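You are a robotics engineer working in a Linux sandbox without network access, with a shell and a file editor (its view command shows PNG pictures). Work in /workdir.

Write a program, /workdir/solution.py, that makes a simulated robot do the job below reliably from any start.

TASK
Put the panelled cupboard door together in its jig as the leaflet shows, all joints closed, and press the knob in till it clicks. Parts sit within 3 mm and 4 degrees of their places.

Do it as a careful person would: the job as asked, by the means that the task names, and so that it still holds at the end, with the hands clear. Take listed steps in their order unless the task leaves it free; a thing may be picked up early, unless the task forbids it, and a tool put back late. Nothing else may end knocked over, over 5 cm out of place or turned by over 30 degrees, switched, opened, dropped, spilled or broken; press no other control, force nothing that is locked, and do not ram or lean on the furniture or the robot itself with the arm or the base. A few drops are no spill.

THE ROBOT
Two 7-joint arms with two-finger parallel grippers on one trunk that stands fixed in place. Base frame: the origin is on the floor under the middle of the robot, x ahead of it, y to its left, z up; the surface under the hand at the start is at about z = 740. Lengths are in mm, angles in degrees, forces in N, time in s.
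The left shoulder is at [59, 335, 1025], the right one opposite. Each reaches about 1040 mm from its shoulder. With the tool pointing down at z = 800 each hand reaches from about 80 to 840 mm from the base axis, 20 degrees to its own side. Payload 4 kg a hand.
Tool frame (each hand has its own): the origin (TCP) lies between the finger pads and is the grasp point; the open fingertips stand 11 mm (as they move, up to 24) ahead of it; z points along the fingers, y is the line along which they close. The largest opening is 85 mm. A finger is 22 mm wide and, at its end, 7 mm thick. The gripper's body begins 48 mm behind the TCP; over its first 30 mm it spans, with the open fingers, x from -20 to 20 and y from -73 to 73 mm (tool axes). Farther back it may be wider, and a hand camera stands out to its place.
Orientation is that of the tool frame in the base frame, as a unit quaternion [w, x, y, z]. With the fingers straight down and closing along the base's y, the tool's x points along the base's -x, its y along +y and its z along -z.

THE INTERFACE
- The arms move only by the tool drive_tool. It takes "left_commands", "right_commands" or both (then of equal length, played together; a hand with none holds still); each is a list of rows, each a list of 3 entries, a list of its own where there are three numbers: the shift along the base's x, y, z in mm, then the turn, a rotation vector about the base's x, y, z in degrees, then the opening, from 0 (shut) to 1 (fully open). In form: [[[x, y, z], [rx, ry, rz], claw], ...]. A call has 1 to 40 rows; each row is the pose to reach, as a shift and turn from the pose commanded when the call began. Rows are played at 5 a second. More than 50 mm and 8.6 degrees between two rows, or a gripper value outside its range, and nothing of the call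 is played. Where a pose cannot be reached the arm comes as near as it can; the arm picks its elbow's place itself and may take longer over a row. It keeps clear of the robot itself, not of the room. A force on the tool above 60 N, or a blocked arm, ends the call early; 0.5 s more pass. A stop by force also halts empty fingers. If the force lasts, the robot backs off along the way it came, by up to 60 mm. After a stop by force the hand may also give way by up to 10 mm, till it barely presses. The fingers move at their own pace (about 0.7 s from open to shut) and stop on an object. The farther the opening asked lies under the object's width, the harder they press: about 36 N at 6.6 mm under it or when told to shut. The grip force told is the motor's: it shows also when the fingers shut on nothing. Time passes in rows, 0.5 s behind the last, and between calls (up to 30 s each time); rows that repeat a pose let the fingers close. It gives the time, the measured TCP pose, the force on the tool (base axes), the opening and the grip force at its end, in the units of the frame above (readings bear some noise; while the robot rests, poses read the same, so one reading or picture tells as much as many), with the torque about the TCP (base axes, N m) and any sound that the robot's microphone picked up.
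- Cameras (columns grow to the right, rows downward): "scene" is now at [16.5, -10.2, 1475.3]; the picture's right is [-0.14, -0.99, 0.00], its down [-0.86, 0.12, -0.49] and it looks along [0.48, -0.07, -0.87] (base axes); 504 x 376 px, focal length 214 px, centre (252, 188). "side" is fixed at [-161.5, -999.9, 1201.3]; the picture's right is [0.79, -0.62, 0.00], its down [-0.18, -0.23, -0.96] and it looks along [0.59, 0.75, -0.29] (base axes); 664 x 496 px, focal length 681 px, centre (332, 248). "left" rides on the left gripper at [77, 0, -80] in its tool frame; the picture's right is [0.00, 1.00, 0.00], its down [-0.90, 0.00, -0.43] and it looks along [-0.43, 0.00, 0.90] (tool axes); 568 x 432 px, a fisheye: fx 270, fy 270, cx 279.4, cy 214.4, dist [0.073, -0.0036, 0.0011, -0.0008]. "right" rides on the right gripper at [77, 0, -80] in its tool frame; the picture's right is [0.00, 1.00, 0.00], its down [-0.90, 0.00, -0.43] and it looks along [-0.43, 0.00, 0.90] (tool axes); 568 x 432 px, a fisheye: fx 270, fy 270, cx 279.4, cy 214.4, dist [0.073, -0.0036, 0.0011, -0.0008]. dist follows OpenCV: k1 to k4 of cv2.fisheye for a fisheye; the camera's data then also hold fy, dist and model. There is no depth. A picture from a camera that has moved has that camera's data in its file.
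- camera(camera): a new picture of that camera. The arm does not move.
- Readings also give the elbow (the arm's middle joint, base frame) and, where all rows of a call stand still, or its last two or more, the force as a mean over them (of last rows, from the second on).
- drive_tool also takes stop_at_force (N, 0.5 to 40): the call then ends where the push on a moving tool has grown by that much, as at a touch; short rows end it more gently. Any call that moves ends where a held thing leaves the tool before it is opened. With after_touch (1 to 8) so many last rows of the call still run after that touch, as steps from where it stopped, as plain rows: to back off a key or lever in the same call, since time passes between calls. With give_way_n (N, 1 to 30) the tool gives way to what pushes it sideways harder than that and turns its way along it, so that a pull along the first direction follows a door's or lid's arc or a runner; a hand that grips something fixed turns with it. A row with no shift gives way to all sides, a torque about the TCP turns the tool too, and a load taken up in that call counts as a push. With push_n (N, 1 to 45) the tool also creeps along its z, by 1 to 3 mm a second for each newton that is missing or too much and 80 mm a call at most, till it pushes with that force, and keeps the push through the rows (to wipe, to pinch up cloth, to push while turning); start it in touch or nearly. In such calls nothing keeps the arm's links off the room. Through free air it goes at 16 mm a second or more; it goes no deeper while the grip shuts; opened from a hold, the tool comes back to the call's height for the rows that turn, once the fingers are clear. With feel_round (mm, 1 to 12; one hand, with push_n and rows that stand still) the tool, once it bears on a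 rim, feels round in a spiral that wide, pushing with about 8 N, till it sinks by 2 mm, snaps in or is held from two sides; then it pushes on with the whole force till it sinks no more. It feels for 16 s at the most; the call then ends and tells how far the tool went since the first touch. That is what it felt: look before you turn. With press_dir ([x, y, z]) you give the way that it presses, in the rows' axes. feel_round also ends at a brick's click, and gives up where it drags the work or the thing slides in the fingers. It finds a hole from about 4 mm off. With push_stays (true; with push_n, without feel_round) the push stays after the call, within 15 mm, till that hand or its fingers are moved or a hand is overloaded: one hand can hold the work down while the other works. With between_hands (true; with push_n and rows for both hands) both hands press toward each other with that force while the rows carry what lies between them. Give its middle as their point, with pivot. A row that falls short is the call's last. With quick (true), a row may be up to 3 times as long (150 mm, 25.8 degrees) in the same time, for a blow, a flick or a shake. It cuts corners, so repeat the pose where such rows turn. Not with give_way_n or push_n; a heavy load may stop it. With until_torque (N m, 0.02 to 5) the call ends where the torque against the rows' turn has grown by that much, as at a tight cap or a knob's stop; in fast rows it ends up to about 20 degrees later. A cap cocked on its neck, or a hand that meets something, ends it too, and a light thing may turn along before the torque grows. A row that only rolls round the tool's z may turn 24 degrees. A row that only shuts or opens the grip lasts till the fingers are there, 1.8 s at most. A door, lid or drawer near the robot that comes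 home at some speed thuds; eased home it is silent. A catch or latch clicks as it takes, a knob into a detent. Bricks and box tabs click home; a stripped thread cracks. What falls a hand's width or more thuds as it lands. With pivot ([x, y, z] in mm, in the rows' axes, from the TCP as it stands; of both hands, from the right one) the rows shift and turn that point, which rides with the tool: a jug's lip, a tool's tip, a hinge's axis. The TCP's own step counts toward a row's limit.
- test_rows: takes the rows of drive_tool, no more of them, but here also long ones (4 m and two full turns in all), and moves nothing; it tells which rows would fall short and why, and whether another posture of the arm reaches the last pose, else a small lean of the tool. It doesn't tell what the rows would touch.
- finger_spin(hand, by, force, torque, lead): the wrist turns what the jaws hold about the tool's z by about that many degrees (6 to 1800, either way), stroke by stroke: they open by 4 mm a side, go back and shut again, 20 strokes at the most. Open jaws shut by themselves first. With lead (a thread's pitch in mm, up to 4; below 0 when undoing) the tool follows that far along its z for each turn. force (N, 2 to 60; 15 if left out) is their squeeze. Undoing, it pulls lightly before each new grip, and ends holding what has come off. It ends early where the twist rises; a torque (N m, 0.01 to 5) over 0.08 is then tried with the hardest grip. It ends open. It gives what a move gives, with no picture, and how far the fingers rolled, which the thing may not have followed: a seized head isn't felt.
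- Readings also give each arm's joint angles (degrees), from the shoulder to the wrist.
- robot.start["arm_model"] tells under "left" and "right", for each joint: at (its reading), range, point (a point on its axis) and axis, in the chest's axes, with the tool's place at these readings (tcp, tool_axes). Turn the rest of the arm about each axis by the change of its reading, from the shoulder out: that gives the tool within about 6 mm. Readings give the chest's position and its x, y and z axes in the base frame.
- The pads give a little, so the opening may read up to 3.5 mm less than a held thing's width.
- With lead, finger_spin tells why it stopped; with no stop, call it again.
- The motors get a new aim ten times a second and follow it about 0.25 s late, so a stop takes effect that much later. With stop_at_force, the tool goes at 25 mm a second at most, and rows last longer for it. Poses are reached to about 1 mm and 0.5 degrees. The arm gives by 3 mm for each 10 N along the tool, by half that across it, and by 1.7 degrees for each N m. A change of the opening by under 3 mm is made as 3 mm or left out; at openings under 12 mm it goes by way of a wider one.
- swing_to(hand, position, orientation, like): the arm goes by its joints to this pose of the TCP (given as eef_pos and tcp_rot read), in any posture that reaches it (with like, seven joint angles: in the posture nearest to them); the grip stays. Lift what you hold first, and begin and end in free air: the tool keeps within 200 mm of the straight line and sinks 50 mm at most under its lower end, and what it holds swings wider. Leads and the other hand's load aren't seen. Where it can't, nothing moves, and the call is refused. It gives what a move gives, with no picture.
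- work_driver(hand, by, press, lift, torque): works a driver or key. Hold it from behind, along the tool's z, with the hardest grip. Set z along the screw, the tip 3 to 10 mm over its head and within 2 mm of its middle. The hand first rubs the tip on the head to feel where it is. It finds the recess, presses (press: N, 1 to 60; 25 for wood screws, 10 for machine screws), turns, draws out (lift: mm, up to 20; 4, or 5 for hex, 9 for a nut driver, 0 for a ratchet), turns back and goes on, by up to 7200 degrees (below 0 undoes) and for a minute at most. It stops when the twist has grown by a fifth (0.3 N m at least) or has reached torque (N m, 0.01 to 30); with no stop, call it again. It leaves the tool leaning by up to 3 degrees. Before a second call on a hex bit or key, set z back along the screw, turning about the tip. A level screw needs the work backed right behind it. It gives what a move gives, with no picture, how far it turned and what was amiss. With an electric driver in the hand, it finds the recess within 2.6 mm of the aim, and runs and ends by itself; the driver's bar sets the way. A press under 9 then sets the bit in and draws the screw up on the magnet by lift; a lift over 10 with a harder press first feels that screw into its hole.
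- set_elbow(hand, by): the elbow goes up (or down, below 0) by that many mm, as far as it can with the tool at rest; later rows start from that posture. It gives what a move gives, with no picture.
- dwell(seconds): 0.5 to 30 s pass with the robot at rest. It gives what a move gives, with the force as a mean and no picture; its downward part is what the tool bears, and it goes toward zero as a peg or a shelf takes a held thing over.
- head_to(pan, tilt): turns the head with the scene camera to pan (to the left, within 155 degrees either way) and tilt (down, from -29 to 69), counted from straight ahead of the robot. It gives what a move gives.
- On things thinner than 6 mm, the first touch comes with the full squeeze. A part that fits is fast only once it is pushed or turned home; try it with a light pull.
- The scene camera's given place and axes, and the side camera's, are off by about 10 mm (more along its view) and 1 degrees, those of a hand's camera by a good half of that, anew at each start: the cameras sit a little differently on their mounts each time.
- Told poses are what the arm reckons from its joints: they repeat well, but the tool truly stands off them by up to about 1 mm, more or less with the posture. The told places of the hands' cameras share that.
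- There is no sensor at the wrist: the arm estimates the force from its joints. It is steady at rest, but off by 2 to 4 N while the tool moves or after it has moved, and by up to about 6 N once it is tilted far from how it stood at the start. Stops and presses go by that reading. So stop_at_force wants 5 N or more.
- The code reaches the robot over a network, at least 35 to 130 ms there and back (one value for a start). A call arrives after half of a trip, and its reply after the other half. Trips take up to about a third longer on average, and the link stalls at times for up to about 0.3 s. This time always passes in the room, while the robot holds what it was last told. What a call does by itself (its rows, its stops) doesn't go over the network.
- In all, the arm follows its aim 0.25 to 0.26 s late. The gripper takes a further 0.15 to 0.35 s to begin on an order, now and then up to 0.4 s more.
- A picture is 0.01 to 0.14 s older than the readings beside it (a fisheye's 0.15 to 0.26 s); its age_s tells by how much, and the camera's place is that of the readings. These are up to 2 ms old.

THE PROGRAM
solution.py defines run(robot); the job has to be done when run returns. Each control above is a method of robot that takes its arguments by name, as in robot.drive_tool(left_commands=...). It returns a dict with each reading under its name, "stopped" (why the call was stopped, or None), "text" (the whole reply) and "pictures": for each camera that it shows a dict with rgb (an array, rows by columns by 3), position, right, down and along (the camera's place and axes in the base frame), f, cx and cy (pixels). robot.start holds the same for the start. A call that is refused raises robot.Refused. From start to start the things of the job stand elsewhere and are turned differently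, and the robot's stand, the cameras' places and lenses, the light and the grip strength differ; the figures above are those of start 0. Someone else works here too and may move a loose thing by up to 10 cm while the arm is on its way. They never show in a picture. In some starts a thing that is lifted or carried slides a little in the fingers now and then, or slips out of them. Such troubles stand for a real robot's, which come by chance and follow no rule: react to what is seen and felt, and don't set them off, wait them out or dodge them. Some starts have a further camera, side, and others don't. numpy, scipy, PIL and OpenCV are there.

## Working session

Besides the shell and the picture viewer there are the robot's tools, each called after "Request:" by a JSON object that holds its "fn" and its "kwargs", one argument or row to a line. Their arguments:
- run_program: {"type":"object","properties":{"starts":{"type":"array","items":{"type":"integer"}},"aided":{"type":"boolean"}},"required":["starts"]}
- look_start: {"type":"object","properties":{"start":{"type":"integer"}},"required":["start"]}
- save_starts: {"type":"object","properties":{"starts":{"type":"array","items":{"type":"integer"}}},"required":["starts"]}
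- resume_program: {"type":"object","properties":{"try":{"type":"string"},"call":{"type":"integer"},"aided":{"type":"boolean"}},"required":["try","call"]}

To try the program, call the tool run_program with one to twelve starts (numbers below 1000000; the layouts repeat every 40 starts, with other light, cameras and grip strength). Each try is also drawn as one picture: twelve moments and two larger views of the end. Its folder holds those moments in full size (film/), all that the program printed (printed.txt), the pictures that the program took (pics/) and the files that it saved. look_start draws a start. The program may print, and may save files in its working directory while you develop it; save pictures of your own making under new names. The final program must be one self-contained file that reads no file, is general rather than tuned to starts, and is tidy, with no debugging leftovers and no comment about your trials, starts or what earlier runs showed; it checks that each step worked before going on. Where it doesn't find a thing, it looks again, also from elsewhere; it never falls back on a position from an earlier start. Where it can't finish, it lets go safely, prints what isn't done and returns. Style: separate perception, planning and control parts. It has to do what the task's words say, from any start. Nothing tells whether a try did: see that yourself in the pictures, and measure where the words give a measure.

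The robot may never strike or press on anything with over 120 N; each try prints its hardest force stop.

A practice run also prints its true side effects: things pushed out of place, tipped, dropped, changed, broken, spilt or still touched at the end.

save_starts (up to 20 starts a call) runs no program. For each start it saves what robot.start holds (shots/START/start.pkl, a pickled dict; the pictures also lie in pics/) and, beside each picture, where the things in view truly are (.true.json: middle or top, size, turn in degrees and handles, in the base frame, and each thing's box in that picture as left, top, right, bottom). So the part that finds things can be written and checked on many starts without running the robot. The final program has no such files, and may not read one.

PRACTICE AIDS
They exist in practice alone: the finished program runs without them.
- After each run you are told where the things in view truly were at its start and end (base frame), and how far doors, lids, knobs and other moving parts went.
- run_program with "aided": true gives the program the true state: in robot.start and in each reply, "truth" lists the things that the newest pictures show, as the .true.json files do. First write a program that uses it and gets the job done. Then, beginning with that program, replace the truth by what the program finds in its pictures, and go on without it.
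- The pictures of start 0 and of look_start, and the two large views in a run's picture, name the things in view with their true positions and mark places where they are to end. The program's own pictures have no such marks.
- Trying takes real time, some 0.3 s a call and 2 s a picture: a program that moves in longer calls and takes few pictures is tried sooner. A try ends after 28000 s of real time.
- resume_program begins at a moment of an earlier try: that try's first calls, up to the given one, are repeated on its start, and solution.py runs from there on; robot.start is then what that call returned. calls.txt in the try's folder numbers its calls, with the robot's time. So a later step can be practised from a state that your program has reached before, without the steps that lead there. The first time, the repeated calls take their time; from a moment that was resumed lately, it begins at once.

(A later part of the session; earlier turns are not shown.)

```bash
cd /workdir && sed -n 1,330p src/p3_planning.py
```

```text
# =============================================================================
# Planning
# =============================================================================

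# ---- What an arm reaches -----------------------------------------------------

LEFT, RIGHT = 1, -1
SHOULDER = np.array([60.0, 335.0, 1025.0])
UPPER_ARM, FOREARM, WRIST_TO_TCP = 420.8, 314.4, 309.4
REACH = 731.0
JOINT_LIMITS = np.array([168, 120, 168, 141, 168, 113, 168])
SWIVELS, BENDS = np.array(list(itertools.product(range(-40, 81, 15), (1, -1))), float).T


def shoulder(side):
    return SHOULDER * (1, side, 1)


def wrists(poses):
    return poses[..., :3, 3] - WRIST_TO_TCP * poses[..., :3, 2]


def signed_angle(a, b, axis):
    return np.degrees(np.arctan2((np.cross(a, b) * axis).sum(-1), (a * b).sum(-1)))


def postures(side, poses):
    """Joint angles for each pose, swivel of the elbow and bend of the wrist, and how far each wrist is out."""
    mirror = np.array([1.0, side, 1.0])
    along, across = (poses[:, None, :3, 2] * mirror), -side * poses[:, None, :3, 1] * mirror
    wrist = (wrists(poses) * mirror - SHOULDER)[:, None]
    reach, line = np.linalg.norm(wrist, axis=-1, keepdims=True), unit(wrist)
    foot = (UPPER_ARM ** 2 - FOREARM ** 2 + reach ** 2) / (2 * reach)
    up, angles = unit(Z - line[..., 2:] * line), np.radians(SWIVELS)[:, None]
    elbow = foot * line + np.sqrt(np.maximum(UPPER_ARM ** 2 - foot ** 2, 1)) * (
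        np.cos(angles) * up + np.sin(angles) * np.cross(up, line))
    upper, fore = unit(elbow), unit(wrist - elbow)
    second, fourth = unit(np.cross(Z, upper)), unit(np.cross(upper, fore))
    sixth = unit(np.cross(fore, along)) * BENDS[:, None]
    joints = [(Y, second, -Z), (Z, upper, second), (second, fourth, upper), (upper, fore, fourth),
              (fourth, sixth, fore), (fore, along, sixth), (sixth, across, along)]
    return np.stack([signed_angle(*joint) for joint in joints], -1), reach[:, 0, 0]


def excess(value, start, scale):
    return (np.maximum(value - start, 0) / scale) ** 2


def strains(side, poses):
    """How awkward each pose is in each posture; infinite where it is out of reach."""
    joints, reach = postures(side, poses)
    q = np.abs(joints)
    cost = (excess(reach, 690, 45)[:, None] + excess(q[..., 3], 125, 15) + excess(q[..., 5], 95, 20)
            + excess(q[..., [0, 2, 4]], 125, 40).sum(-1) + 0.6 * excess(-q[..., 5], -25, 20)
            + excess(q[..., 6], 145, 30) + 0.5 * ((SWIVELS - 20) / 50) ** 2)
    wrist = wrists(poses)
    cost += (excess(-wrist[:, 0], -260, 90) * (side * wrist[:, 1] < 330) + excess(-side * wrist[:, 1], 0, 160))[:, None]
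    return np.where((reach > REACH)[:, None] | (q > JOINT_LIMITS).any(-1), np.inf, cost), joints


def strain(side, poses):
    poses = np.asarray(poses)
    return strains(side, poses.reshape(-1, 4, 4))[0].min(1).reshape(poses.shape[:-2])


def best_postures(side, poses, now):
    """Postures at the first pose from which the further ones are easily reached, the best first."""
    cost, joints = strains(side, np.asarray(poses))
    wraps = (np.abs(np.diff(joints, axis=0)) > 150).any((0, 2))
    cost = cost.max(0) + 5 * wraps + np.linalg.norm(joints[0] - now, axis=1) / 400
    return [joints[0, k] for k in np.argsort(cost) if np.isfinite(cost[k])]


class Chain:
    """An arm's joint axes, as the robot tells them at the start."""

    def __init__(self, model, chest, tool):
        self.at, self.tool = np.array(model["at"], float), tool
        self.points = apply(chest, model["point"])
        self.axes = unit(np.array(model["axis"]) @ chest[:3, :3].T)

    def forward(self, joints):
        """The tool's poses and the elbow's places for rows of joint angles."""
        T = np.tile(np.eye(4), (len(joints), 1, 1))
        for k, (point, axis) in enumerate(zip(self.points, self.axes)):
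            if k == 3:
                elbows = T[:, :3, :3] @ point + T[:, :3, 3]
            step = np.tile(np.eye(4), (len(joints), 1, 1))
            step[:, :3, :3] = Rotation.from_rotvec(np.outer(joints[:, k] - self.at[k], axis), degrees=True).as_matrix()
            step[:, :3, 3] = point - step[:, :3, :3] @ point
            T = T @ step
        return T @ self.tool, elbows


# ---- What a hand would meet --------------------------------------------------

class Boxes:
    """The boxes of some bodies, as arrays."""

    def __init__(self, bodies):
        bodies = list(bodies)
        corners = [body.shape.boxes for body in bodies]
        self.centres = np.concatenate([apply(body.T, c.mean(1)) for body, c in zip(bodies, corners)])
        self.axes = np.concatenate([np.tile(body.T[:3, :3], (len(c), 1, 1)) for body, c in zip(bodies, corners)])
        self.halves = np.concatenate([(c[:, 1] - c[:, 0]) / 2 for c in corners])


def clearance(poses, carried, fixed, cap=25.0):
    """For each pose, the least gap (up to the cap) between the boxes it carries and the fixed ones."""
    poses = np.asarray(poses).reshape(-1, 4, 4)
    centres = np.einsum("pij,mj->pmi", poses[:, :3, :3], carried.centres) + poses[:, None, :3, 3]
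    offsets = np.einsum("pmfi,fij->pmfj", centres[:, :, None] - fixed.centres, fixed.axes)
    rough = np.linalg.norm(np.maximum(np.abs(offsets) - fixed.halves, 0), axis=-1)
    p, m, f = np.nonzero(rough < cap + np.linalg.norm(carried.halves, axis=1)[:, None])
    own = (fixed.axes[f].transpose(0, 2, 1) @ poses[p, :3, :3] @ carried.axes[m]).transpose(0, 2, 1)
    other = np.broadcast_to(np.eye(3), own.shape)
    crossed = np.cross(own[:, :, None], other[:, None]).reshape(-1, 9, 3)
    axes = unit(np.concatenate([own, other, crossed], 1))
    gaps = (np.abs(np.einsum("nai,ni->na", axes, offsets[p, m, f]))
            - np.einsum("nai,ni->na", np.abs(axes), fixed.halves[f])
            - np.einsum("nak,nk->na", np.abs(axes @ own.transpose(0, 2, 1)), carried.halves[m]))
    gaps[np.linalg.norm(axes, axis=-1) < 0.9] = -np.inf
    least = np.full(len(poses), cap)
    np.minimum.at(least, p, gaps.max(1))
    return least


@lru_cache(maxsize=None)
def hand_boxes(gap):
    return Boxes([Body("hand", np.eye(4), hand_shape(round(gap)))])


def part_boxes(part, T=np.eye(4)):
    return Boxes([part.at(T)])


def sweep(T, way, step=12.0):
    """The poses on a straight move from T by this vector, ends included."""
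    count = int(np.linalg.norm(way) / step) + 2
    return between(T, shift(way) @ T, np.linspace(0, 1, count))


# ---- Ways through free air ---------------------------------------------------

FREE_AIR = 32.0
LEVERS = np.array([11.0, 12.0, 8.0, 9.0, 5.0, 6.0, 2.5])  # about how far a degree of each joint moves a load
TRUNK = [obstacle("robot", np.eye(4), (-200, 140), span(130), (0, 1560)),
         obstacle("robot", np.eye(4), (-200, 125), span(400), (0, 1060))]


def home(side):
    return shift((330, 470 * side, 1080)) @ turn(Z, 80 * side) @ DOWN


def within_reach(side, poses, limit):
    """The poses, drawn in toward the shoulder on the level where they would be too far."""
    arm = wrists(poses) - shoulder(side)
    level = np.linalg.norm(arm[:, :2], axis=1)
    allowed = np.sqrt(np.maximum(limit ** 2 - arm[:, 2] ** 2, 100 ** 2))
    poses = poses.copy()
    poses[:, :2, 3] -= arm[:, :2] * np.maximum(1 - allowed / level, 0)[:, None]
    return poses


def way_out(side, T, carried, fixed):
    """The end of a short, clear, straight move from T into free air; T itself if it is there already."""
    room = clearance(T, carried, fixed, FREE_AIR)[0]
    best = (room, T)
    for length, direction in itertools.product((25, 50, 80, 120), (Z, -T[:3, 2], -X, unit(Z - X))):
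        if best[0] >= FREE_AIR:
            break
        poses = sweep(T, direction * length, 8)
        rooms = clearance(poses, carried, fixed, FREE_AIR)
        if rooms.min() > min(room - 1.5, 12) and rooms[-1] > best[0] + 2 and np.isfinite(strain(side, poses[-1])):
            best = (rooms[-1], poses[-1])
    return best[1]


class Airway:
    """Finds ways in joint space for one arm and what it carries."""

    def __init__(self, chain, carried, fixed, random):
        self.chain, self.carried, self.fixed, self.random = chain, carried, fixed, random

    def clear(self, joints, margin):
        tools, elbows = self.chain.forward(joints)
        wrist = wrists(tools)
        shares = np.linspace(0, 1, 5)[:, None, None]
        forearm = (wrist + shares * (elbows - wrist)).reshape(-1, 3)
        offsets = np.einsum("pfi,fij->pfj", forearm[:, None] - self.fixed.centres, self.fixed.axes)
        apart = np.linalg.norm(np.maximum(np.abs(offsets) - self.fixed.halves, 0), axis=-1).min(1)
        return (apart.reshape(5, -1).min(0) > 52) & (clearance(tools, self.carried, self.fixed, 20) >= margin(tools))

    def find(self, start, goal):
        """Postures to pass, the goal among them, or None."""
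        ends = self.chain.forward(np.array([start, goal]))[0]
        room = clearance(ends, self.carried, self.fixed)

        def margin(tools):
            away = np.linalg.norm(tools[:, None, :3, 3] - ends[:, :3, 3], axis=-1)
            return np.minimum((np.maximum(room - 4, 2) + 0.12 * away).min(1), 20)

        def joined(a, b):
            joints = np.linspace(a, b, int(np.abs(b - a) @ LEVERS / 16) + 2)
            return self.clear(joints[::5], margin).all() and self.clear(joints, margin).all()

        if joined(start, goal):
            return [goal]
        count = 500
        stops = start + self.random.uniform(0, 1, (count, 1)) * (goal - start) + (
            self.random.normal(size=(count, 7)) * (25, 20, 15, 25, 20, 25, 15) * self.random.uniform(0.2, 1.3, (count, 1)))
        stops = stops[(np.abs(stops) < JOINT_LIMITS).all(1) & (stops[:, 3] > 15)]
        stops = stops[self.clear(stops, lambda tools: 20)]
        lengths = np.linalg.norm((stops - start) * LEVERS, axis=1) + np.linalg.norm((goal - stops) * LEVERS, axis=1)
        after_start, before_goal = [], []
        for stop in stops[np.argsort(lengths)[:120]]:
            first, last = joined(start, stop), joined(stop, goal)
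            if first and last:
                return [stop, goal]
            after_start += [stop] * bool(first)
            before_goal += [stop] * bool(last)
        for a, b in itertools.product(after_start[:9], before_goal[:9]):
            if joined(a, b):
                return [a, b, goal]
        return None

    def swings(self, a, b):
        """The way from posture a to b, cut into swings in which the tool strays little from a straight line."""
        places = self.chain.forward(np.linspace(a, b, 13))[0][:, :3, 3]
        bulge = np.linalg.norm(places - np.linspace(places[0], places[-1], 13), axis=1).max()
        if bulge < 120 and places[:, 2].min() > places[[0, -1], 2].min() - 25:
            return [b]
        return self.swings(a, (a + b) / 2) + self.swings((a + b) / 2, b)


# ---- Where to look from ------------------------------------------------------

def sphere_points(count):
    k = np.arange(count) + 0.5
    z, angle = 1 - 2 * k / count, k * np.pi * (3 - np.sqrt(5))
    return np.column_stack([np.sqrt(1 - z * z) * np.cos(angle), np.sqrt(1 - z * z) * np.sin(angle), z])


SIGHT_LINES = sphere_points(400)
AIM = inv(CAMERA @ turn(X, 9))


def bearing(azimuth, elevation):
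    """The direction toward an eye; at azimuth 0 it is on the robot's side, at 90 on the left."""
    a, e = np.radians([azimuth, elevation])
    return np.array([-np.cos(a) * np.cos(e), np.sin(a) * np.cos(e), np.sin(e)])


def survey_poses(side):
    """Tool poses from which a hand's camera looks down on its half of the bench."""
    stations = (((380, 370, 1110), 0), ((620, 330, 1080), -5), ((600, 60, 1075), -12), ((370, 90, 1110), 0))
    return [shift(np.multiply(eye, (1, side, 1))) @ turn(Y, tilt) @ turn(Z, 25 * side) @ DOWN @ shift(-CAMERA[:3, 3])
            for eye, tilt in stations]


def calibration_poses(side, jig):
    """Tool poses that show the jig from several sides, with the camera rolled differently in each."""
    poses = []
    for azimuth, elevation, yaw in ((0, 58, 25), (55, 48, 65), (25, 38, 95), (5, 58, 125), (0, 82, 175)):
        line = bearing(azimuth * side, elevation)
        poses.append(frame(turn(Z, yaw * side)[:3, 1], -line, jig.position + 30 * Z + 250 * line) @ AIM)
    return poses


def viewpoints(side, now, points, toward, away, bodies, fixed, cone=40):
    """Tool poses whose camera sees the points from about this direction and distance, with their costs."""
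    points = np.atleast_2d(points)
    focus = points.mean(0)
    lines = np.concatenate([[unit(toward)], SIGHT_LINES])
    angles = np.degrees(np.arccos(np.clip(lines @ unit(toward), -1, 1)))
    rolls = np.array([turn(Z, angle) for angle in range(0, 360, 20)])
    poses, costs = [], []
    for line, angle in zip(lines[angles < cone], angles[angles < cone]):
        blocked = np.any([hidden(points, focus + line * away, body, 0.0) for body in bodies], 0).mean()
        for stretch in (1.0, 1.35):
            poses.append(frame(X + 0.01 * Y, -line, focus + line * away * stretch) @ rolls @ AIM)
            costs += [(angle / 22) ** 2 + 7 * blocked + 3 * (stretch - 1)] * len(rolls)
    poses = np.concatenate(poses)
    swing = Rotation.from_matrix(poses[:, :3, :3] @ now[:3, :3].T).magnitude()
    costs = np.array(costs) + 0.7 * strain(side, poses) + 0.25 * swing
    order = np.argsort(costs)[:np.isfinite(costs).sum()]
    found = []
    for first in range(0, len(order), 120):
        batch = order[first:first + 120]
        for k in batch[clearance(poses[batch], hand_boxes(FULL_GAP), fixed) > 18]:
            if all(distance(poses[k], T)[1] > 25 for _, T in found):
                found.append((costs[k], poses[k]))
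        if len(found) >= 5:
            break
    return found[:5]


# ---- Grips -------------------------------------------------------------------

class Grip:
    """A place of the tool in a part's frame, the width it shuts on, and how little it is liked."""

    def __init__(self, T, width, cost):
        self.T, self.width, self.cost = T, width, cost


HALF_TURNS = [np.eye(4), turn(X, 180), turn(Y, 180), turn(Z, 180)]
KNOB_ROLLS = [turn(X, angle) for angle in range(0, 360, 20)]
SYMMETRIES = {"plain stile": HALF_TURNS[::2], "drilled stile": HALF_TURNS[:1], "end rail": HALF_TURNS[::2],
              "middle rail": HALF_TURNS, "panel": HALF_TURNS, "knob": KNOB_ROLLS}


def pinch(tip, approach, closing, tilt, width):
    """The tool with its fingertips at a point, tilted from the approach about the line they close along."""
    along = turn(closing, tilt)[:3, :3] @ approach
    return frame(np.cross(closing, along), along, np.asarray(tip) - fingertip(width) * along)


def bar_grips(places, tilts, liked_tilt):
    """Grips across a bar's width from a face, and across its thickness from an edge."""
    for (place, cost), tilt in itertools.product(places, tilts):
        corner, slope = 11 * abs(np.sin(np.radians(tilt))), np.tan(np.radians(tilt))
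        cost += 0.5 * ((abs(tilt) - liked_tilt) / 45) ** 2 + excess(abs(tilt), 45, 15)
        depth = THICKNESS / 2 - 2.5 - corner
        yield pinch((place - slope * depth, 0, -depth), -Z, Y, tilt, WIDTH), WIDTH, cost
        depth = WIDTH / 2 - 4 - corner
        yield pinch((place - slope * depth, -depth, 0), -Y, -Z, tilt, THICKNESS), THICKNESS, cost
```

```bash
cd /workdir && sed -n 331,640p src/p3_planning.py
```

```text
def panel_grips():
    for place, tilt in itertools.product((0, -12, 12), range(-48, 49, 12)):
        yield (pinch((place, PANEL_HEIGHT / 2 - 42, 0), -Y, Z, tilt, PANEL_FIELD), PANEL_FIELD,
               0.5 * (tilt / 45) ** 2 + abs(place) / 60)


def knob_grips():
    for angle in range(0, 181, 15):
        along = turn(Y, angle)[:3, 0]
        yield pinch(8 * along, X, Y, angle, 2 * HEAD_RADIUS), 2 * HEAD_RADIUS, 0.5 * ((angle - 40) / 60) ** 2


@lru_cache(maxsize=None)
def grips_of(kind):
    if kind == "knob":
        basic, copies = knob_grips(), KNOB_ROLLS[:1]
    elif kind == "panel":
        basic, copies = panel_grips(), HALF_TURNS
    elif kind.endswith("stile"):
        places = [(0, 0.0), (-30, 0.4), (30, 0.4), (-72, 1.0), (72, 1.0)]
        basic, copies = bar_grips(places, (0, -20, 20, -40, 40), 0), HALF_TURNS[:2]
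    else:
        places = [(12, 0.0), (-12, 0.0), (32, 0.4), (-32, 0.4)]
        basic, copies = bar_grips(places, (0, -15, 15, -30, 30, -45, 45, -55, 55), 45), HALF_TURNS[:2]
    return [Grip(copy @ T @ flip, width, cost) for T, width, cost in basic
            for copy in copies for flip in (HALF_TURNS[0], HALF_TURNS[3])]


# ---- The door ----------------------------------------------------------------

class Slot:
    """A place in the door: the part's pose in the jig, its way in, and what guides it there."""

    def __init__(self, name, kind, T, way, travel, mates):
        self.name, self.kind, self.T, self.way, self.travel, self.mates = name, kind, T, way, travel, mates


def door_slots():
    shoulders = PLATE + WIDTH
    top = frame(Y, -X, Z * (shoulders + RAIL_LENGTH + WIDTH / 2))
    rails = ("right rail", "middle rail", "left rail")
    slots = [Slot("bottom stile", "plain stile", frame(-Y, -X, Z * (PLATE + WIDTH / 2)), -Z, CHEEK, ())]
    for name, place in zip(rails, (-1, 0, 1)):
        T = frame(-Z if place > 0 else Z, -X, (0, place * RAIL_PITCH, shoulders + RAIL_LENGTH / 2))
        slots.append(Slot(name, "end rail" if place else "middle rail", T, -Z, TENON_LENGTH, ("bottom stile",)))
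    for name, place, mates in (("right panel", -1, rails[:2]), ("left panel", 1, rails[1:])):
        T = frame(-Y, -X, (0, place * RAIL_PITCH / 2, shoulders - GROOVE_DEPTH + PANEL_HEIGHT / 2))
        slots.append(Slot(name, "panel", T, -Z, GROOVE_DEPTH + RAIL_LENGTH + TENON_LENGTH, mates))
    slots.append(Slot("top stile", "drilled stile", top, -Z, TENON_LENGTH, rails))
    slots.append(Slot("knob", "knob", shift(apply(top, HOLE_PLACE) - COLLAR * X), X, PIN_TIP - COLLAR, ("top stile",)))
    return {slot.name: slot for slot in slots}


SLOTS = door_slots()
STAGES = [["bottom stile"], ["right rail", "middle rail", "left rail"], ["right panel", "left panel"],
          ["top stile"], ["knob"]]
HOVER = 5.0


def seat(slot, jig, door):
    """Where a part belongs, given where the parts that take it truly stand."""
    if slot.kind == "knob":
        return door["top stile"].T @ inv(SLOTS["top stile"].T) @ slot.T
    T = jig.T @ slot.T
    if not slot.mates:
        return T
    if len(slot.mates) == 1:
        mate = SLOTS[slot.mates[0]]
        strayed = door[mate.name].T @ inv(jig.T @ mate.T)
        return pose(T[:3, :3], np.r_[apply(strayed, T[:3, 3])[:2], T[2, 3]])
    mouth = np.array([RAIL_LENGTH / 2 + 8, 0, 0])
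    truly = np.array([apply(door[name].T, mouth * np.sign(door[name].T[2, 0])) for name in slot.mates])
    line = truly[-1] - truly[0]
    yaw = signed_angle(jig.T[:3, 1], unit(line * (1, 1, 0)), Z)
    return pose(turn(Z, yaw)[:3, :3] @ T[:3, :3], np.r_[truly.mean(0)[:2], T[2, 3]])


# ---- Taking, passing and placing ---------------------------------------------

LIFT, PANEL_LIFT, RETREAT = 34.0, 50.0, 55.0


class Pick:
    """A way to take a part: the hand, its grip and opening, and how the part stands when gripped."""

    def __init__(self, side, grip, stance, opening, cost):
        self.side, self.grip, self.stance, self.opening, self.cost = side, grip, stance, opening, cost

    def tool(self, part):
        return part.T @ self.stance @ self.grip.T

    def lift(self, part):
        """Straight up; a standing panel is drawn out along its own height."""
        up = (part.T @ self.stance)[:3, 1]
        return PANEL_LIFT * up * np.sign(up[2]) if part.kind == "panel" and abs(up[2]) > 0.9 else LIFT * Z


def stances(part):
    """Other poses, with their costs, that come to the same or that the part takes up freely."""
    if part.kind == "knob":
        level = turn(X, signed_angle(part.T[:3, 2], Z - part.T[2, 0] * part.T[:3, 0], part.T[:3, 0]))
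        return [(level @ roll, 0.0) for roll in KNOB_ROLLS]
    if part.kind == "panel" and abs(part.T[2, 1]) > 0.9:
        foot = -Y * np.sign(part.T[2, 1]) * PANEL_HEIGHT / 2
        return [(about(foot, turn(X, lean)), 0.3 * abs(lean)) for lean in (0, -2, 2, -4, 4)]
    return [(np.eye(4), 0.0)]


def picks(part, sides, fixed):
    """All ways to take a part from where it is."""
    options = [Pick(None, grip, stance, 0, cost + grip.cost) for grip in grips_of(part.kind) for stance, cost in stances(part)]
    options = [o for o in options if o.tool(part)[2, 2] < -0.25]
    if not options:
        return []
    tools = np.array([o.tool(part) for o in options])
    lifted = np.array([shift(o.lift(part)) for o in options]) @ tools
    efforts = {side: np.maximum(strain(side, tools), strain(side, lifted)) for side in sides}
    found = []
    for k, option in enumerate(options):
        able = [side for side in sides if np.isfinite(efforts[side][k])]
        if not able or clearance(tools[k], hand_boxes(option.grip.width), fixed)[0] < 1.2:
            continue
        for spare, cost in ((16, 0.0), (9, 0.8)):
            opening = option.grip.width + spare
            room = clearance(sweep(shift(Z * 1.5) @ tools[k], option.lift(part), 23), hand_boxes(opening), fixed).min()
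            if room > 1.5:
                cost += option.cost + excess(-room, -4, 4)
                found += [Pick(side, option.grip, option.stance, opening, cost + efforts[side][k]) for side in able]
                break
    return sorted(found, key=lambda pick: pick.cost)


def release_gap(grip):
    return grip.width + 10


def placing_cost(side, grip, goal, way, travel, fixed):
    """How awkward it is to bring a gripped part to a goal along a way, and to let go there."""
    tool = goal @ grip.T
    if tool[2, 2] > 0.05:
        return np.inf
    coming, leaving = sweep(tool, -way * (travel + HOVER + 6), 25), sweep(tool, -tool[:3, 2] * RETREAT, 28)
    cost = strain(side, np.concatenate([coming, leaving])).max()
    if not np.isfinite(cost):
        return np.inf
    room = min(clearance(coming, hand_boxes(grip.width), fixed).min(),
               clearance(leaving, hand_boxes(release_gap(grip)), fixed).min())
    return cost + excess(-room, -4, 4) + 0.5 * (tool[2, 0] > 0.3) if room > 1.2 else np.inf


def placings(side, grips, slot, goal, fixed):
    """For each grip that allows it, the least cost of seating the part and the symmetry to use."""
    found = {}
    for grip in grips:
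        options = [(placing_cost(side, grip, goal @ symmetry, slot.way, slot.travel, fixed), k)
                   for k, symmetry in enumerate(SYMMETRIES[slot.kind])]
        cost, k = min(options)
        if np.isfinite(cost):
            found[grip] = cost, SYMMETRIES[slot.kind][k]
    return found


class Plan:
    """How a part gets into its slot; with a meeting pose it changes hands there."""

    def __init__(self, part, slot, pick, grip, symmetry, cost, meeting=None):
        self.part, self.slot, self.pick, self.grip = part, slot, pick, grip
        self.symmetry, self.cost, self.meeting = symmetry, cost, meeting


def direct_plans(part, slot, goal, options, fixed):
    plans = []
    for side in (LEFT, RIGHT):
        mine = [pick for pick in options if pick.side == side]
        ends = placings(side, {pick.grip for pick in mine}, slot, goal, fixed)
        plans += [Plan(part, slot, pick, pick.grip, ends[pick.grip][1], pick.cost + ends[pick.grip][0])
                  for pick in mine if pick.grip in ends]
    return sorted(plans, key=lambda plan: plan.cost)


MEETINGS = np.array([shift((x, y, z)) @ turn(Z, yaw) @ turn(X, roll)
                     for x, y, z in ((470, 0, 960), (400, 0, 1000), (450, 110, 1000), (450, -110, 1000))
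                     for yaw in range(0, 360, 30) for roll in range(0, 360, 15)])


def hands_apart(first, second):
    """Whether one hand can come to its grip, and the other leave its own, with both on the part."""
    for mover, stayer in ((first, second), (second, first)):
        still = Boxes([Body("hand", stayer.T, hand_shape(round(stayer.width)))])
        if clearance(sweep(mover.T, -mover.T[:3, 2] * RETREAT, 28), hand_boxes(mover.width + 22), still).min() < 8:
            return False
    return True


def handover_plans(part, slot, goal, options, fixed, most=4):
    """Plans in which the other hand takes the part over in the air."""
    upright = [grip for grip in grips_of(part.kind) if grip.width < WIDTH]
    ends = {side: placings(side, upright, slot, goal, fixed) for side in (LEFT, RIGHT)}
    pairs = [(pick.cost + 2 * grip.cost + cost, pick, grip, symmetry)
             for pick in options[:60] for grip, (cost, symmetry) in ends[-pick.side].items()]
    plans = []
    for cost, pick, grip, symmetry in sorted(pairs, key=lambda pair: pair[0]):
        if len(plans) >= 3 * most:
            break
        if not hands_apart(pick.grip, grip):
            continue
        giver, taker = MEETINGS @ pick.grip.T, MEETINGS @ grip.T
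        spread = pick.side * (wrists(giver) - wrists(taker))[:, 1]
        swing = Rotation.from_matrix(giver[:, :3, :3] @ pick.tool(part)[:3, :3].T).magnitude()
        costs = (strain(pick.side, giver) + strain(-pick.side, taker) + excess(-spread, -380, 120) + 0.3 * swing
                 + excess(giver[:, 2, 2], -0.55, 0.3) + excess(taker[:, 2, 2], -0.55, 0.3))
        for k in np.argsort(costs)[:12]:
            if np.isfinite(costs[k]) and min(
                    clearance([giver[k], taker[k]], hand_boxes(FULL_GAP), fixed).min(),
                    clearance(MEETINGS[k], part_boxes(part), fixed)[0]) > 22:
                plans.append(Plan(part, slot, pick, grip, symmetry, cost + costs[k] + 1, MEETINGS[k]))
                break
    return sorted(plans, key=lambda plan: plan.cost)[:most]


def plans_for(part, slot, goal, sides, fixed):
    """Ways to get a part into its slot, the best first."""
    options = picks(part, sides, fixed)
    plans = direct_plans(part, slot, goal, options, fixed)
    if not plans and part.kind.endswith("stile"):
        plans = handover_plans(part, slot, goal, options, fixed)
    return plans


def brace_for(stile, side, presser, fixed):
    """The best tool pose for holding the top stile while the other hand, at these poses, presses the knob."""
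    others = Boxes([Body("hand", T, hand_shape(40)) for T in presser])
    options = []
    for grip, place in itertools.product(grips_of(stile.kind), (0, 110)):
        tool = stile.T @ shift(X * place) @ grip.T
        offset = abs(grip.T[0, 3] + place - HOLE_PLACE[0])
        if grip.width < WIDTH and tool[2, 2] < -0.5 and abs(grip.T[0, 3] + place) < STILE_LENGTH / 2 - 14:
            coming = sweep(tool, -tool[:3, 2] * RETREAT, 28)
            opened = hand_boxes(grip.width + 14)
            if clearance(coming, opened, fixed).min() > 3 and clearance(coming, opened, others).min() > 9:
                options.append((strain(side, coming).max() + offset / 40 + (1 + tool[2, 2]), tool))
    options = [option for option in options if np.isfinite(option[0])]
    return min(options, key=lambda option: option[0]) if options else (np.inf, None)


# ---- Laying a part down where it is handier ----------------------------------

def free_spots(part, jig, fixed):
    """Roomy places on the bench before the jig where the part could lie: a few for each way it may point."""
    rest = KNOB_LYING if part.kind == "knob" else shift(Z * (BENCH + THICKNESS / 2))
    origin = jig.position * (1, 1, 0)
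    places = origin + np.array(list(itertools.product(range(-240, 60, 25), range(-330, 400, 25), [0])))
    spots = []
    for yaw in range(0, 360, 30):
        poses = np.array([shift(place) for place in places]) @ turn(Z, yaw) @ rest
        nearest = places[:, 0] + apply(turn(Z, yaw), part.shape.skin)[:, 0].min()
        room = clearance(shift(Z * 0.5) @ poses, part_boxes(part), fixed, cap=70)
        worth = room / 35 - (np.linalg.norm(places[:, :2] - (480, 0), axis=1) / 230) ** 2
        worth[(room < 18) | (nearest < origin[0] - 262)] = -np.inf
        for _ in range(3):
            k = worth.argmax()
            if np.isfinite(worth[k]):
                spots.append((worth[k], poses[k]))
                worth[np.linalg.norm(places - places[k], axis=1) < 110] = -np.inf
    return sorted(spots, key=lambda spot: -spot[0])


def lying_ways(part):
    """The turns of a part that leave it lying as before."""
    return KNOB_ROLLS if part.kind == "knob" else HALF_TURNS[:2]


def best_laying(part, options, spot, fixed):
    """The pick, and the part's pose at the spot, with which it is laid there most easily."""
    best = (np.inf, None, None)
    for pick in options:
        if pick.cost >= best[0]:
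            break
        for way in lying_ways(part):
            tool = spot @ way @ pick.grip.T
            if tool[2, 2] < -0.5 and abs(tool[2, 1]) < 0.2:
                cost = pick.cost + placing_cost(pick.side, pick.grip, shift(Z) @ spot @ way, -Z, 20, fixed)
                if cost < best[0]:
                    best = (cost, pick, spot @ way)
    return best


def shifts_for(part, options, scene, onward):
    """Ways (cost, pick, new pose) to lay a part elsewhere; onward tells what the rest would cost from there."""
    others = [body for body in scene.obstacles(part) if body is not scene.bench]
    fixed, found = Boxes(scene.obstacles(part)), []
    for worth, spot in free_spots(part, scene.jig, Boxes(others)):
        cost, pick, goal = best_laying(part, options[:30], spot, fixed)
        if pick:
            found.append((cost - worth + 2 * min(onward(part.at(goal)), 8), pick, goal))
            if len(found) >= 8 and min(option[0] for option in found) < options[0].cost + 1:
                break
    return sorted(found, key=lambda option: option[0])
```

```bash
cd /workdir && cat src/p4_control.py
```

```text
# =============================================================================
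# Control
# =============================================================================

class Lost(Trouble):
    """A part has left the fingers."""


class Refusal(Trouble):
    """The robot would not make a move."""


class Rig:
    """The robot's two hands and their latest readings."""

    def __init__(self, robot):
        self.robot = robot
        self.hands = {side: Hand(self, side) for side in (LEFT, RIGHT)}
        self.at_rest = False
        self.read(robot.start)
        chest = pose(np.transpose(robot.start["chest axes"]), robot.start["chest position"])
        for hand in self.hands.values():
            hand.chain = Chain(robot.start["arm_model"][hand.name], chest, hand.T)

    def read(self, reply):
        for hand in self.hands.values():
            hand.read(reply)

    def call(self, control, **arguments):
        try:
            reply = getattr(self.robot, control)(**arguments)
        except self.robot.Refused as refusal:
            raise Refusal(f"{control} was refused: {refusal}") from refusal
        if "left_eef_pos" in reply:
            self.read(reply)
            self.at_rest = control == "dwell"
        return reply

    def rest(self):
        if not self.at_rest:
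            self.call("dwell", seconds=0.5)


def limb(start, end, radius):
    return obstacle("hand", frame(X + 0.01 * Y, end - start, start), span(radius), span(radius),
                    (-radius / 2, np.linalg.norm(end - start) + radius / 2))


class Hand:
    """One arm with its gripper and camera, and the part that it holds."""

    def __init__(self, rig, side):
        self.rig, self.side, self.name = rig, side, "left" if side == LEFT else "right"
        self.lens, self.claw = Lens(), 1.0
        self.chain = self.load = self.grip = self.held = None

    @property
    def other(self):
        return self.rig.hands[-self.side]

    def read(self, reply):
        w, x, y, z = reply[self.name + "_tcp_rot"]
        self.T = pose(Rotation.from_quat([x, y, z, w]).as_matrix(), reply[self.name + "_eef_pos"])
        self.gap = min(reply[self.name + "_finger_gap"], FULL_GAP)
        self.force = np.array(reply[self.name + "_contact_force"], float)
        self.joints = np.array(reply[self.name + "_joint angles"], float)
        self.elbow = np.array(reply[self.name + "_elbow"], float)
        if self.load:
            self.load.T = self.T @ self.held

    def bodies(self, own_view=False):
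        wrist = wrists(self.T)
        return [Body("hand", self.T, hand_shape(round(self.gap), own_view)),
                limb(wrist, self.elbow, 46), limb(self.elbow, shoulder(self.side), 48)]

    def boxes(self):
        """The gripper and its load, in the tool's frame."""
        gripper = Body("hand", np.eye(4), hand_shape(round(self.gap)))
        return Boxes([gripper] + ([self.load.at(self.held)] if self.load else []))

    def tool_for(self, T):
        """The tool pose that puts the held part at T."""
        return T @ inv(self.held)

    def look(self):
        self.rig.rest()
        picture = self.rig.call("camera", camera=self.name)["pictures"][self.name]
        return View(picture, self.lens, self.bodies(own_view=True) + self.other.bodies())

    # ---- Rows ----

    def rows(self, poses):
        steps = [step_between(self.T, T) for T in poses]
        return {self.name + "_commands": [[move.tolist(), spin.tolist(), self.claw] for move, spin in steps]}

    def reaches(self, poses):
        return "fall short" not in self.rig.call("test_rows", **self.rows(poses))["text"]

    def move(self, control, **arguments):
        """Call a control that moves this hand, and see that the load is still there."""
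        reply = self.rig.call(control, **arguments)
        if self.load and self.gap < self.grip.width - 7:
            part, self.load = self.load, None
            raise Lost(f"the {part.kind} slipped out of the {self.name} hand")
        return reply

    def play(self, poses, **options):
        return self.move("drive_tool", **self.rows(poses), **options)

    def check_arrival(self, reply, goal):
        length, angle = distance(self.T, goal)
        if reply["stopped"] or length > 8 or angle > 4:
            raise Trouble(f"the {self.name} hand did not get through ({reply['stopped'] or 'it fell short'})")

    def go(self, goal):
        """Go straight through free air."""
        self.check_arrival(self.play(along_path([self.T, goal], 25, 5)), goal)

    def swing(self, goal, posture):
        x, y, z, w = Rotation.from_matrix(goal[:3, :3]).as_quat().tolist()
        self.check_arrival(self.move("swing_to", hand=self.name, position=goal[:3, 3].tolist(),
                                     orientation=[w, x, y, z], like=posture.tolist()), goal)

    def settle(self, goal, within=0.25):
        """Take out what is left of the way to a near pose."""
        for _ in range(3):
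            length, angle = distance(self.T, goal)
            if length < within and angle < 0.4 * within:
                return
            self.go(goal)
        length, angle = distance(self.T, goal)
        if length > 2.5 or angle > 1.2:
            raise Trouble(f"the {self.name} hand stays {length:.1f} mm and {angle:.1f} degrees short")

    def feel(self, goal, force=8.0, step=4.0):
        """Go straight toward a pose till something is touched; tells whether that happened."""
        rows = along_path([self.T, goal], step, 2.0)
        return any(self.play(piece, stop_at_force=force)["stopped"] for piece in np.array_split(rows, -(-len(rows) // 40)))

    # ---- Fingers ----

    def open(self, gap):
        self.load = None
        if self.claw > 0 and abs(gap - self.gap) < 3:
            return
        self.claw = float(min(gap, FULL_GAP) / FULL_GAP)
        self.play([self.T] * 4)

    def shut(self, width):
        """Shut the fingers; tells whether they stopped on something this wide."""
        self.claw = 0.0
        self.play([self.T] * 5)
        return -4.0 < self.gap - width < 2.5

    def carry(self, part, grip):
        """From now on the part rides with this hand, centred and squared up by the pads."""
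        held = inv(self.T) @ part.T @ grip.T
        squared = frame(np.cross(Y, held[:3, 2]), held[:3, 2] * (1, 0, 1), held[:3, 3] * (1, 0, 1))
        self.load, self.grip, self.held = part, grip, squared @ inv(grip.T)
        part.T = self.T @ self.held


class Pilot:
    """Takes the hands through free air, clear of the scene and of each other."""

    def __init__(self, rig, scene):
        self.rig, self.scene, self.random = rig, scene, np.random.default_rng(0)

    def obstacles(self, hand):
        return Boxes(self.scene.obstacles(hand.load) + hand.other.bodies() + TRUNK)

    def try_travel(self, hand, goal, then=()):
        """Go to the goal, if there is a clear way, in a posture that also reaches the further poses."""
        carried, fixed = hand.boxes(), self.obstacles(hand)
        if clearance(goal, carried, fixed)[0] < 1:
            return False
        gate = way_out(hand.side, goal, carried, fixed)
        choices = best_postures(hand.side, [gate, goal, *then], hand.joints)
        if not choices:
            return False
        out = way_out(hand.side, hand.T, carried, fixed)
        if out is not hand.T and hand.reaches([out]):
            hand.go(out)
        airway = Airway(hand.chain, carried, fixed, self.random)
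        for posture in [q for q in choices if airway.clear(q[None], lambda tools: -20)[0]][:4]:
            if self.fly(hand, airway, gate, posture) and (gate is goal and not then or hand.reaches([goal, *then])):
                if gate is not goal:
                    hand.go(goal)
                return True
        return False

    @staticmethod
    def fly(hand, airway, goal, posture):
        stops = airway.find(hand.joints, posture)
        if stops is None:
            return False
        steps = [q for a, b in zip([hand.joints] + stops, stops) for q in airway.swings(a, b)]
        try:
            for T, q in zip([*hand.chain.forward(np.array(steps))[0][:-1], goal], steps):
                hand.swing(T, q)
        except Refusal:
            return False
        return True

    def travel(self, hand, goal, then=()):
        """As try_travel; failing that, with the other hand out of the way, and by way of home."""
        if self.try_travel(hand, goal, then):
            return
        if hand.other.claw > 0 and self.park(hand.other) and self.try_travel(hand, goal, then):
            return
        if not (self.park(hand) and self.try_travel(hand, goal, then)):
            raise Trouble(f"the {hand.name} hand finds no way to {goal[:3, 3].round()}")

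    def park(self, hand):
        return distance(hand.T, home(hand.side))[0] < 20 or self.try_travel(hand, home(hand.side))

    def take_post(self, hands, points, toward, away, cone=40):
        """Bring whichever hand is best placed to where it sees the points from about this direction."""
        posts = [(cost, hand.side, T) for hand in hands for cost, T in viewpoints(
            hand.side, hand.T, points, toward, away, self.scene.things() + hand.other.bodies()[:1] * (hand.other.claw == 0),
            self.obstacles(hand) if hand.other.claw == 0 else Boxes(self.scene.obstacles()), cone)]
        posts.sort(key=lambda post: post[0])
        for _ in range(2):
            for _, side, T in posts[:6]:
                hand = self.rig.hands[side]
                hand.open(FULL_GAP)
                if self.try_travel(hand, T):
                    return hand
            for hand in self.rig.hands.values():
                if hand.claw > 0:
                    self.park(hand)
        return None

    def view_of(self, points, toward, away, hands=None, cone=40):
        """A list with one such view, or an empty one where no hand gets there."""
        hands = [hand for hand in hands or self.rig.hands.values() if hand.claw > 0]
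        hand = self.take_post(hands, points, toward, away, cone)
        return [hand.look()] if hand else []
```

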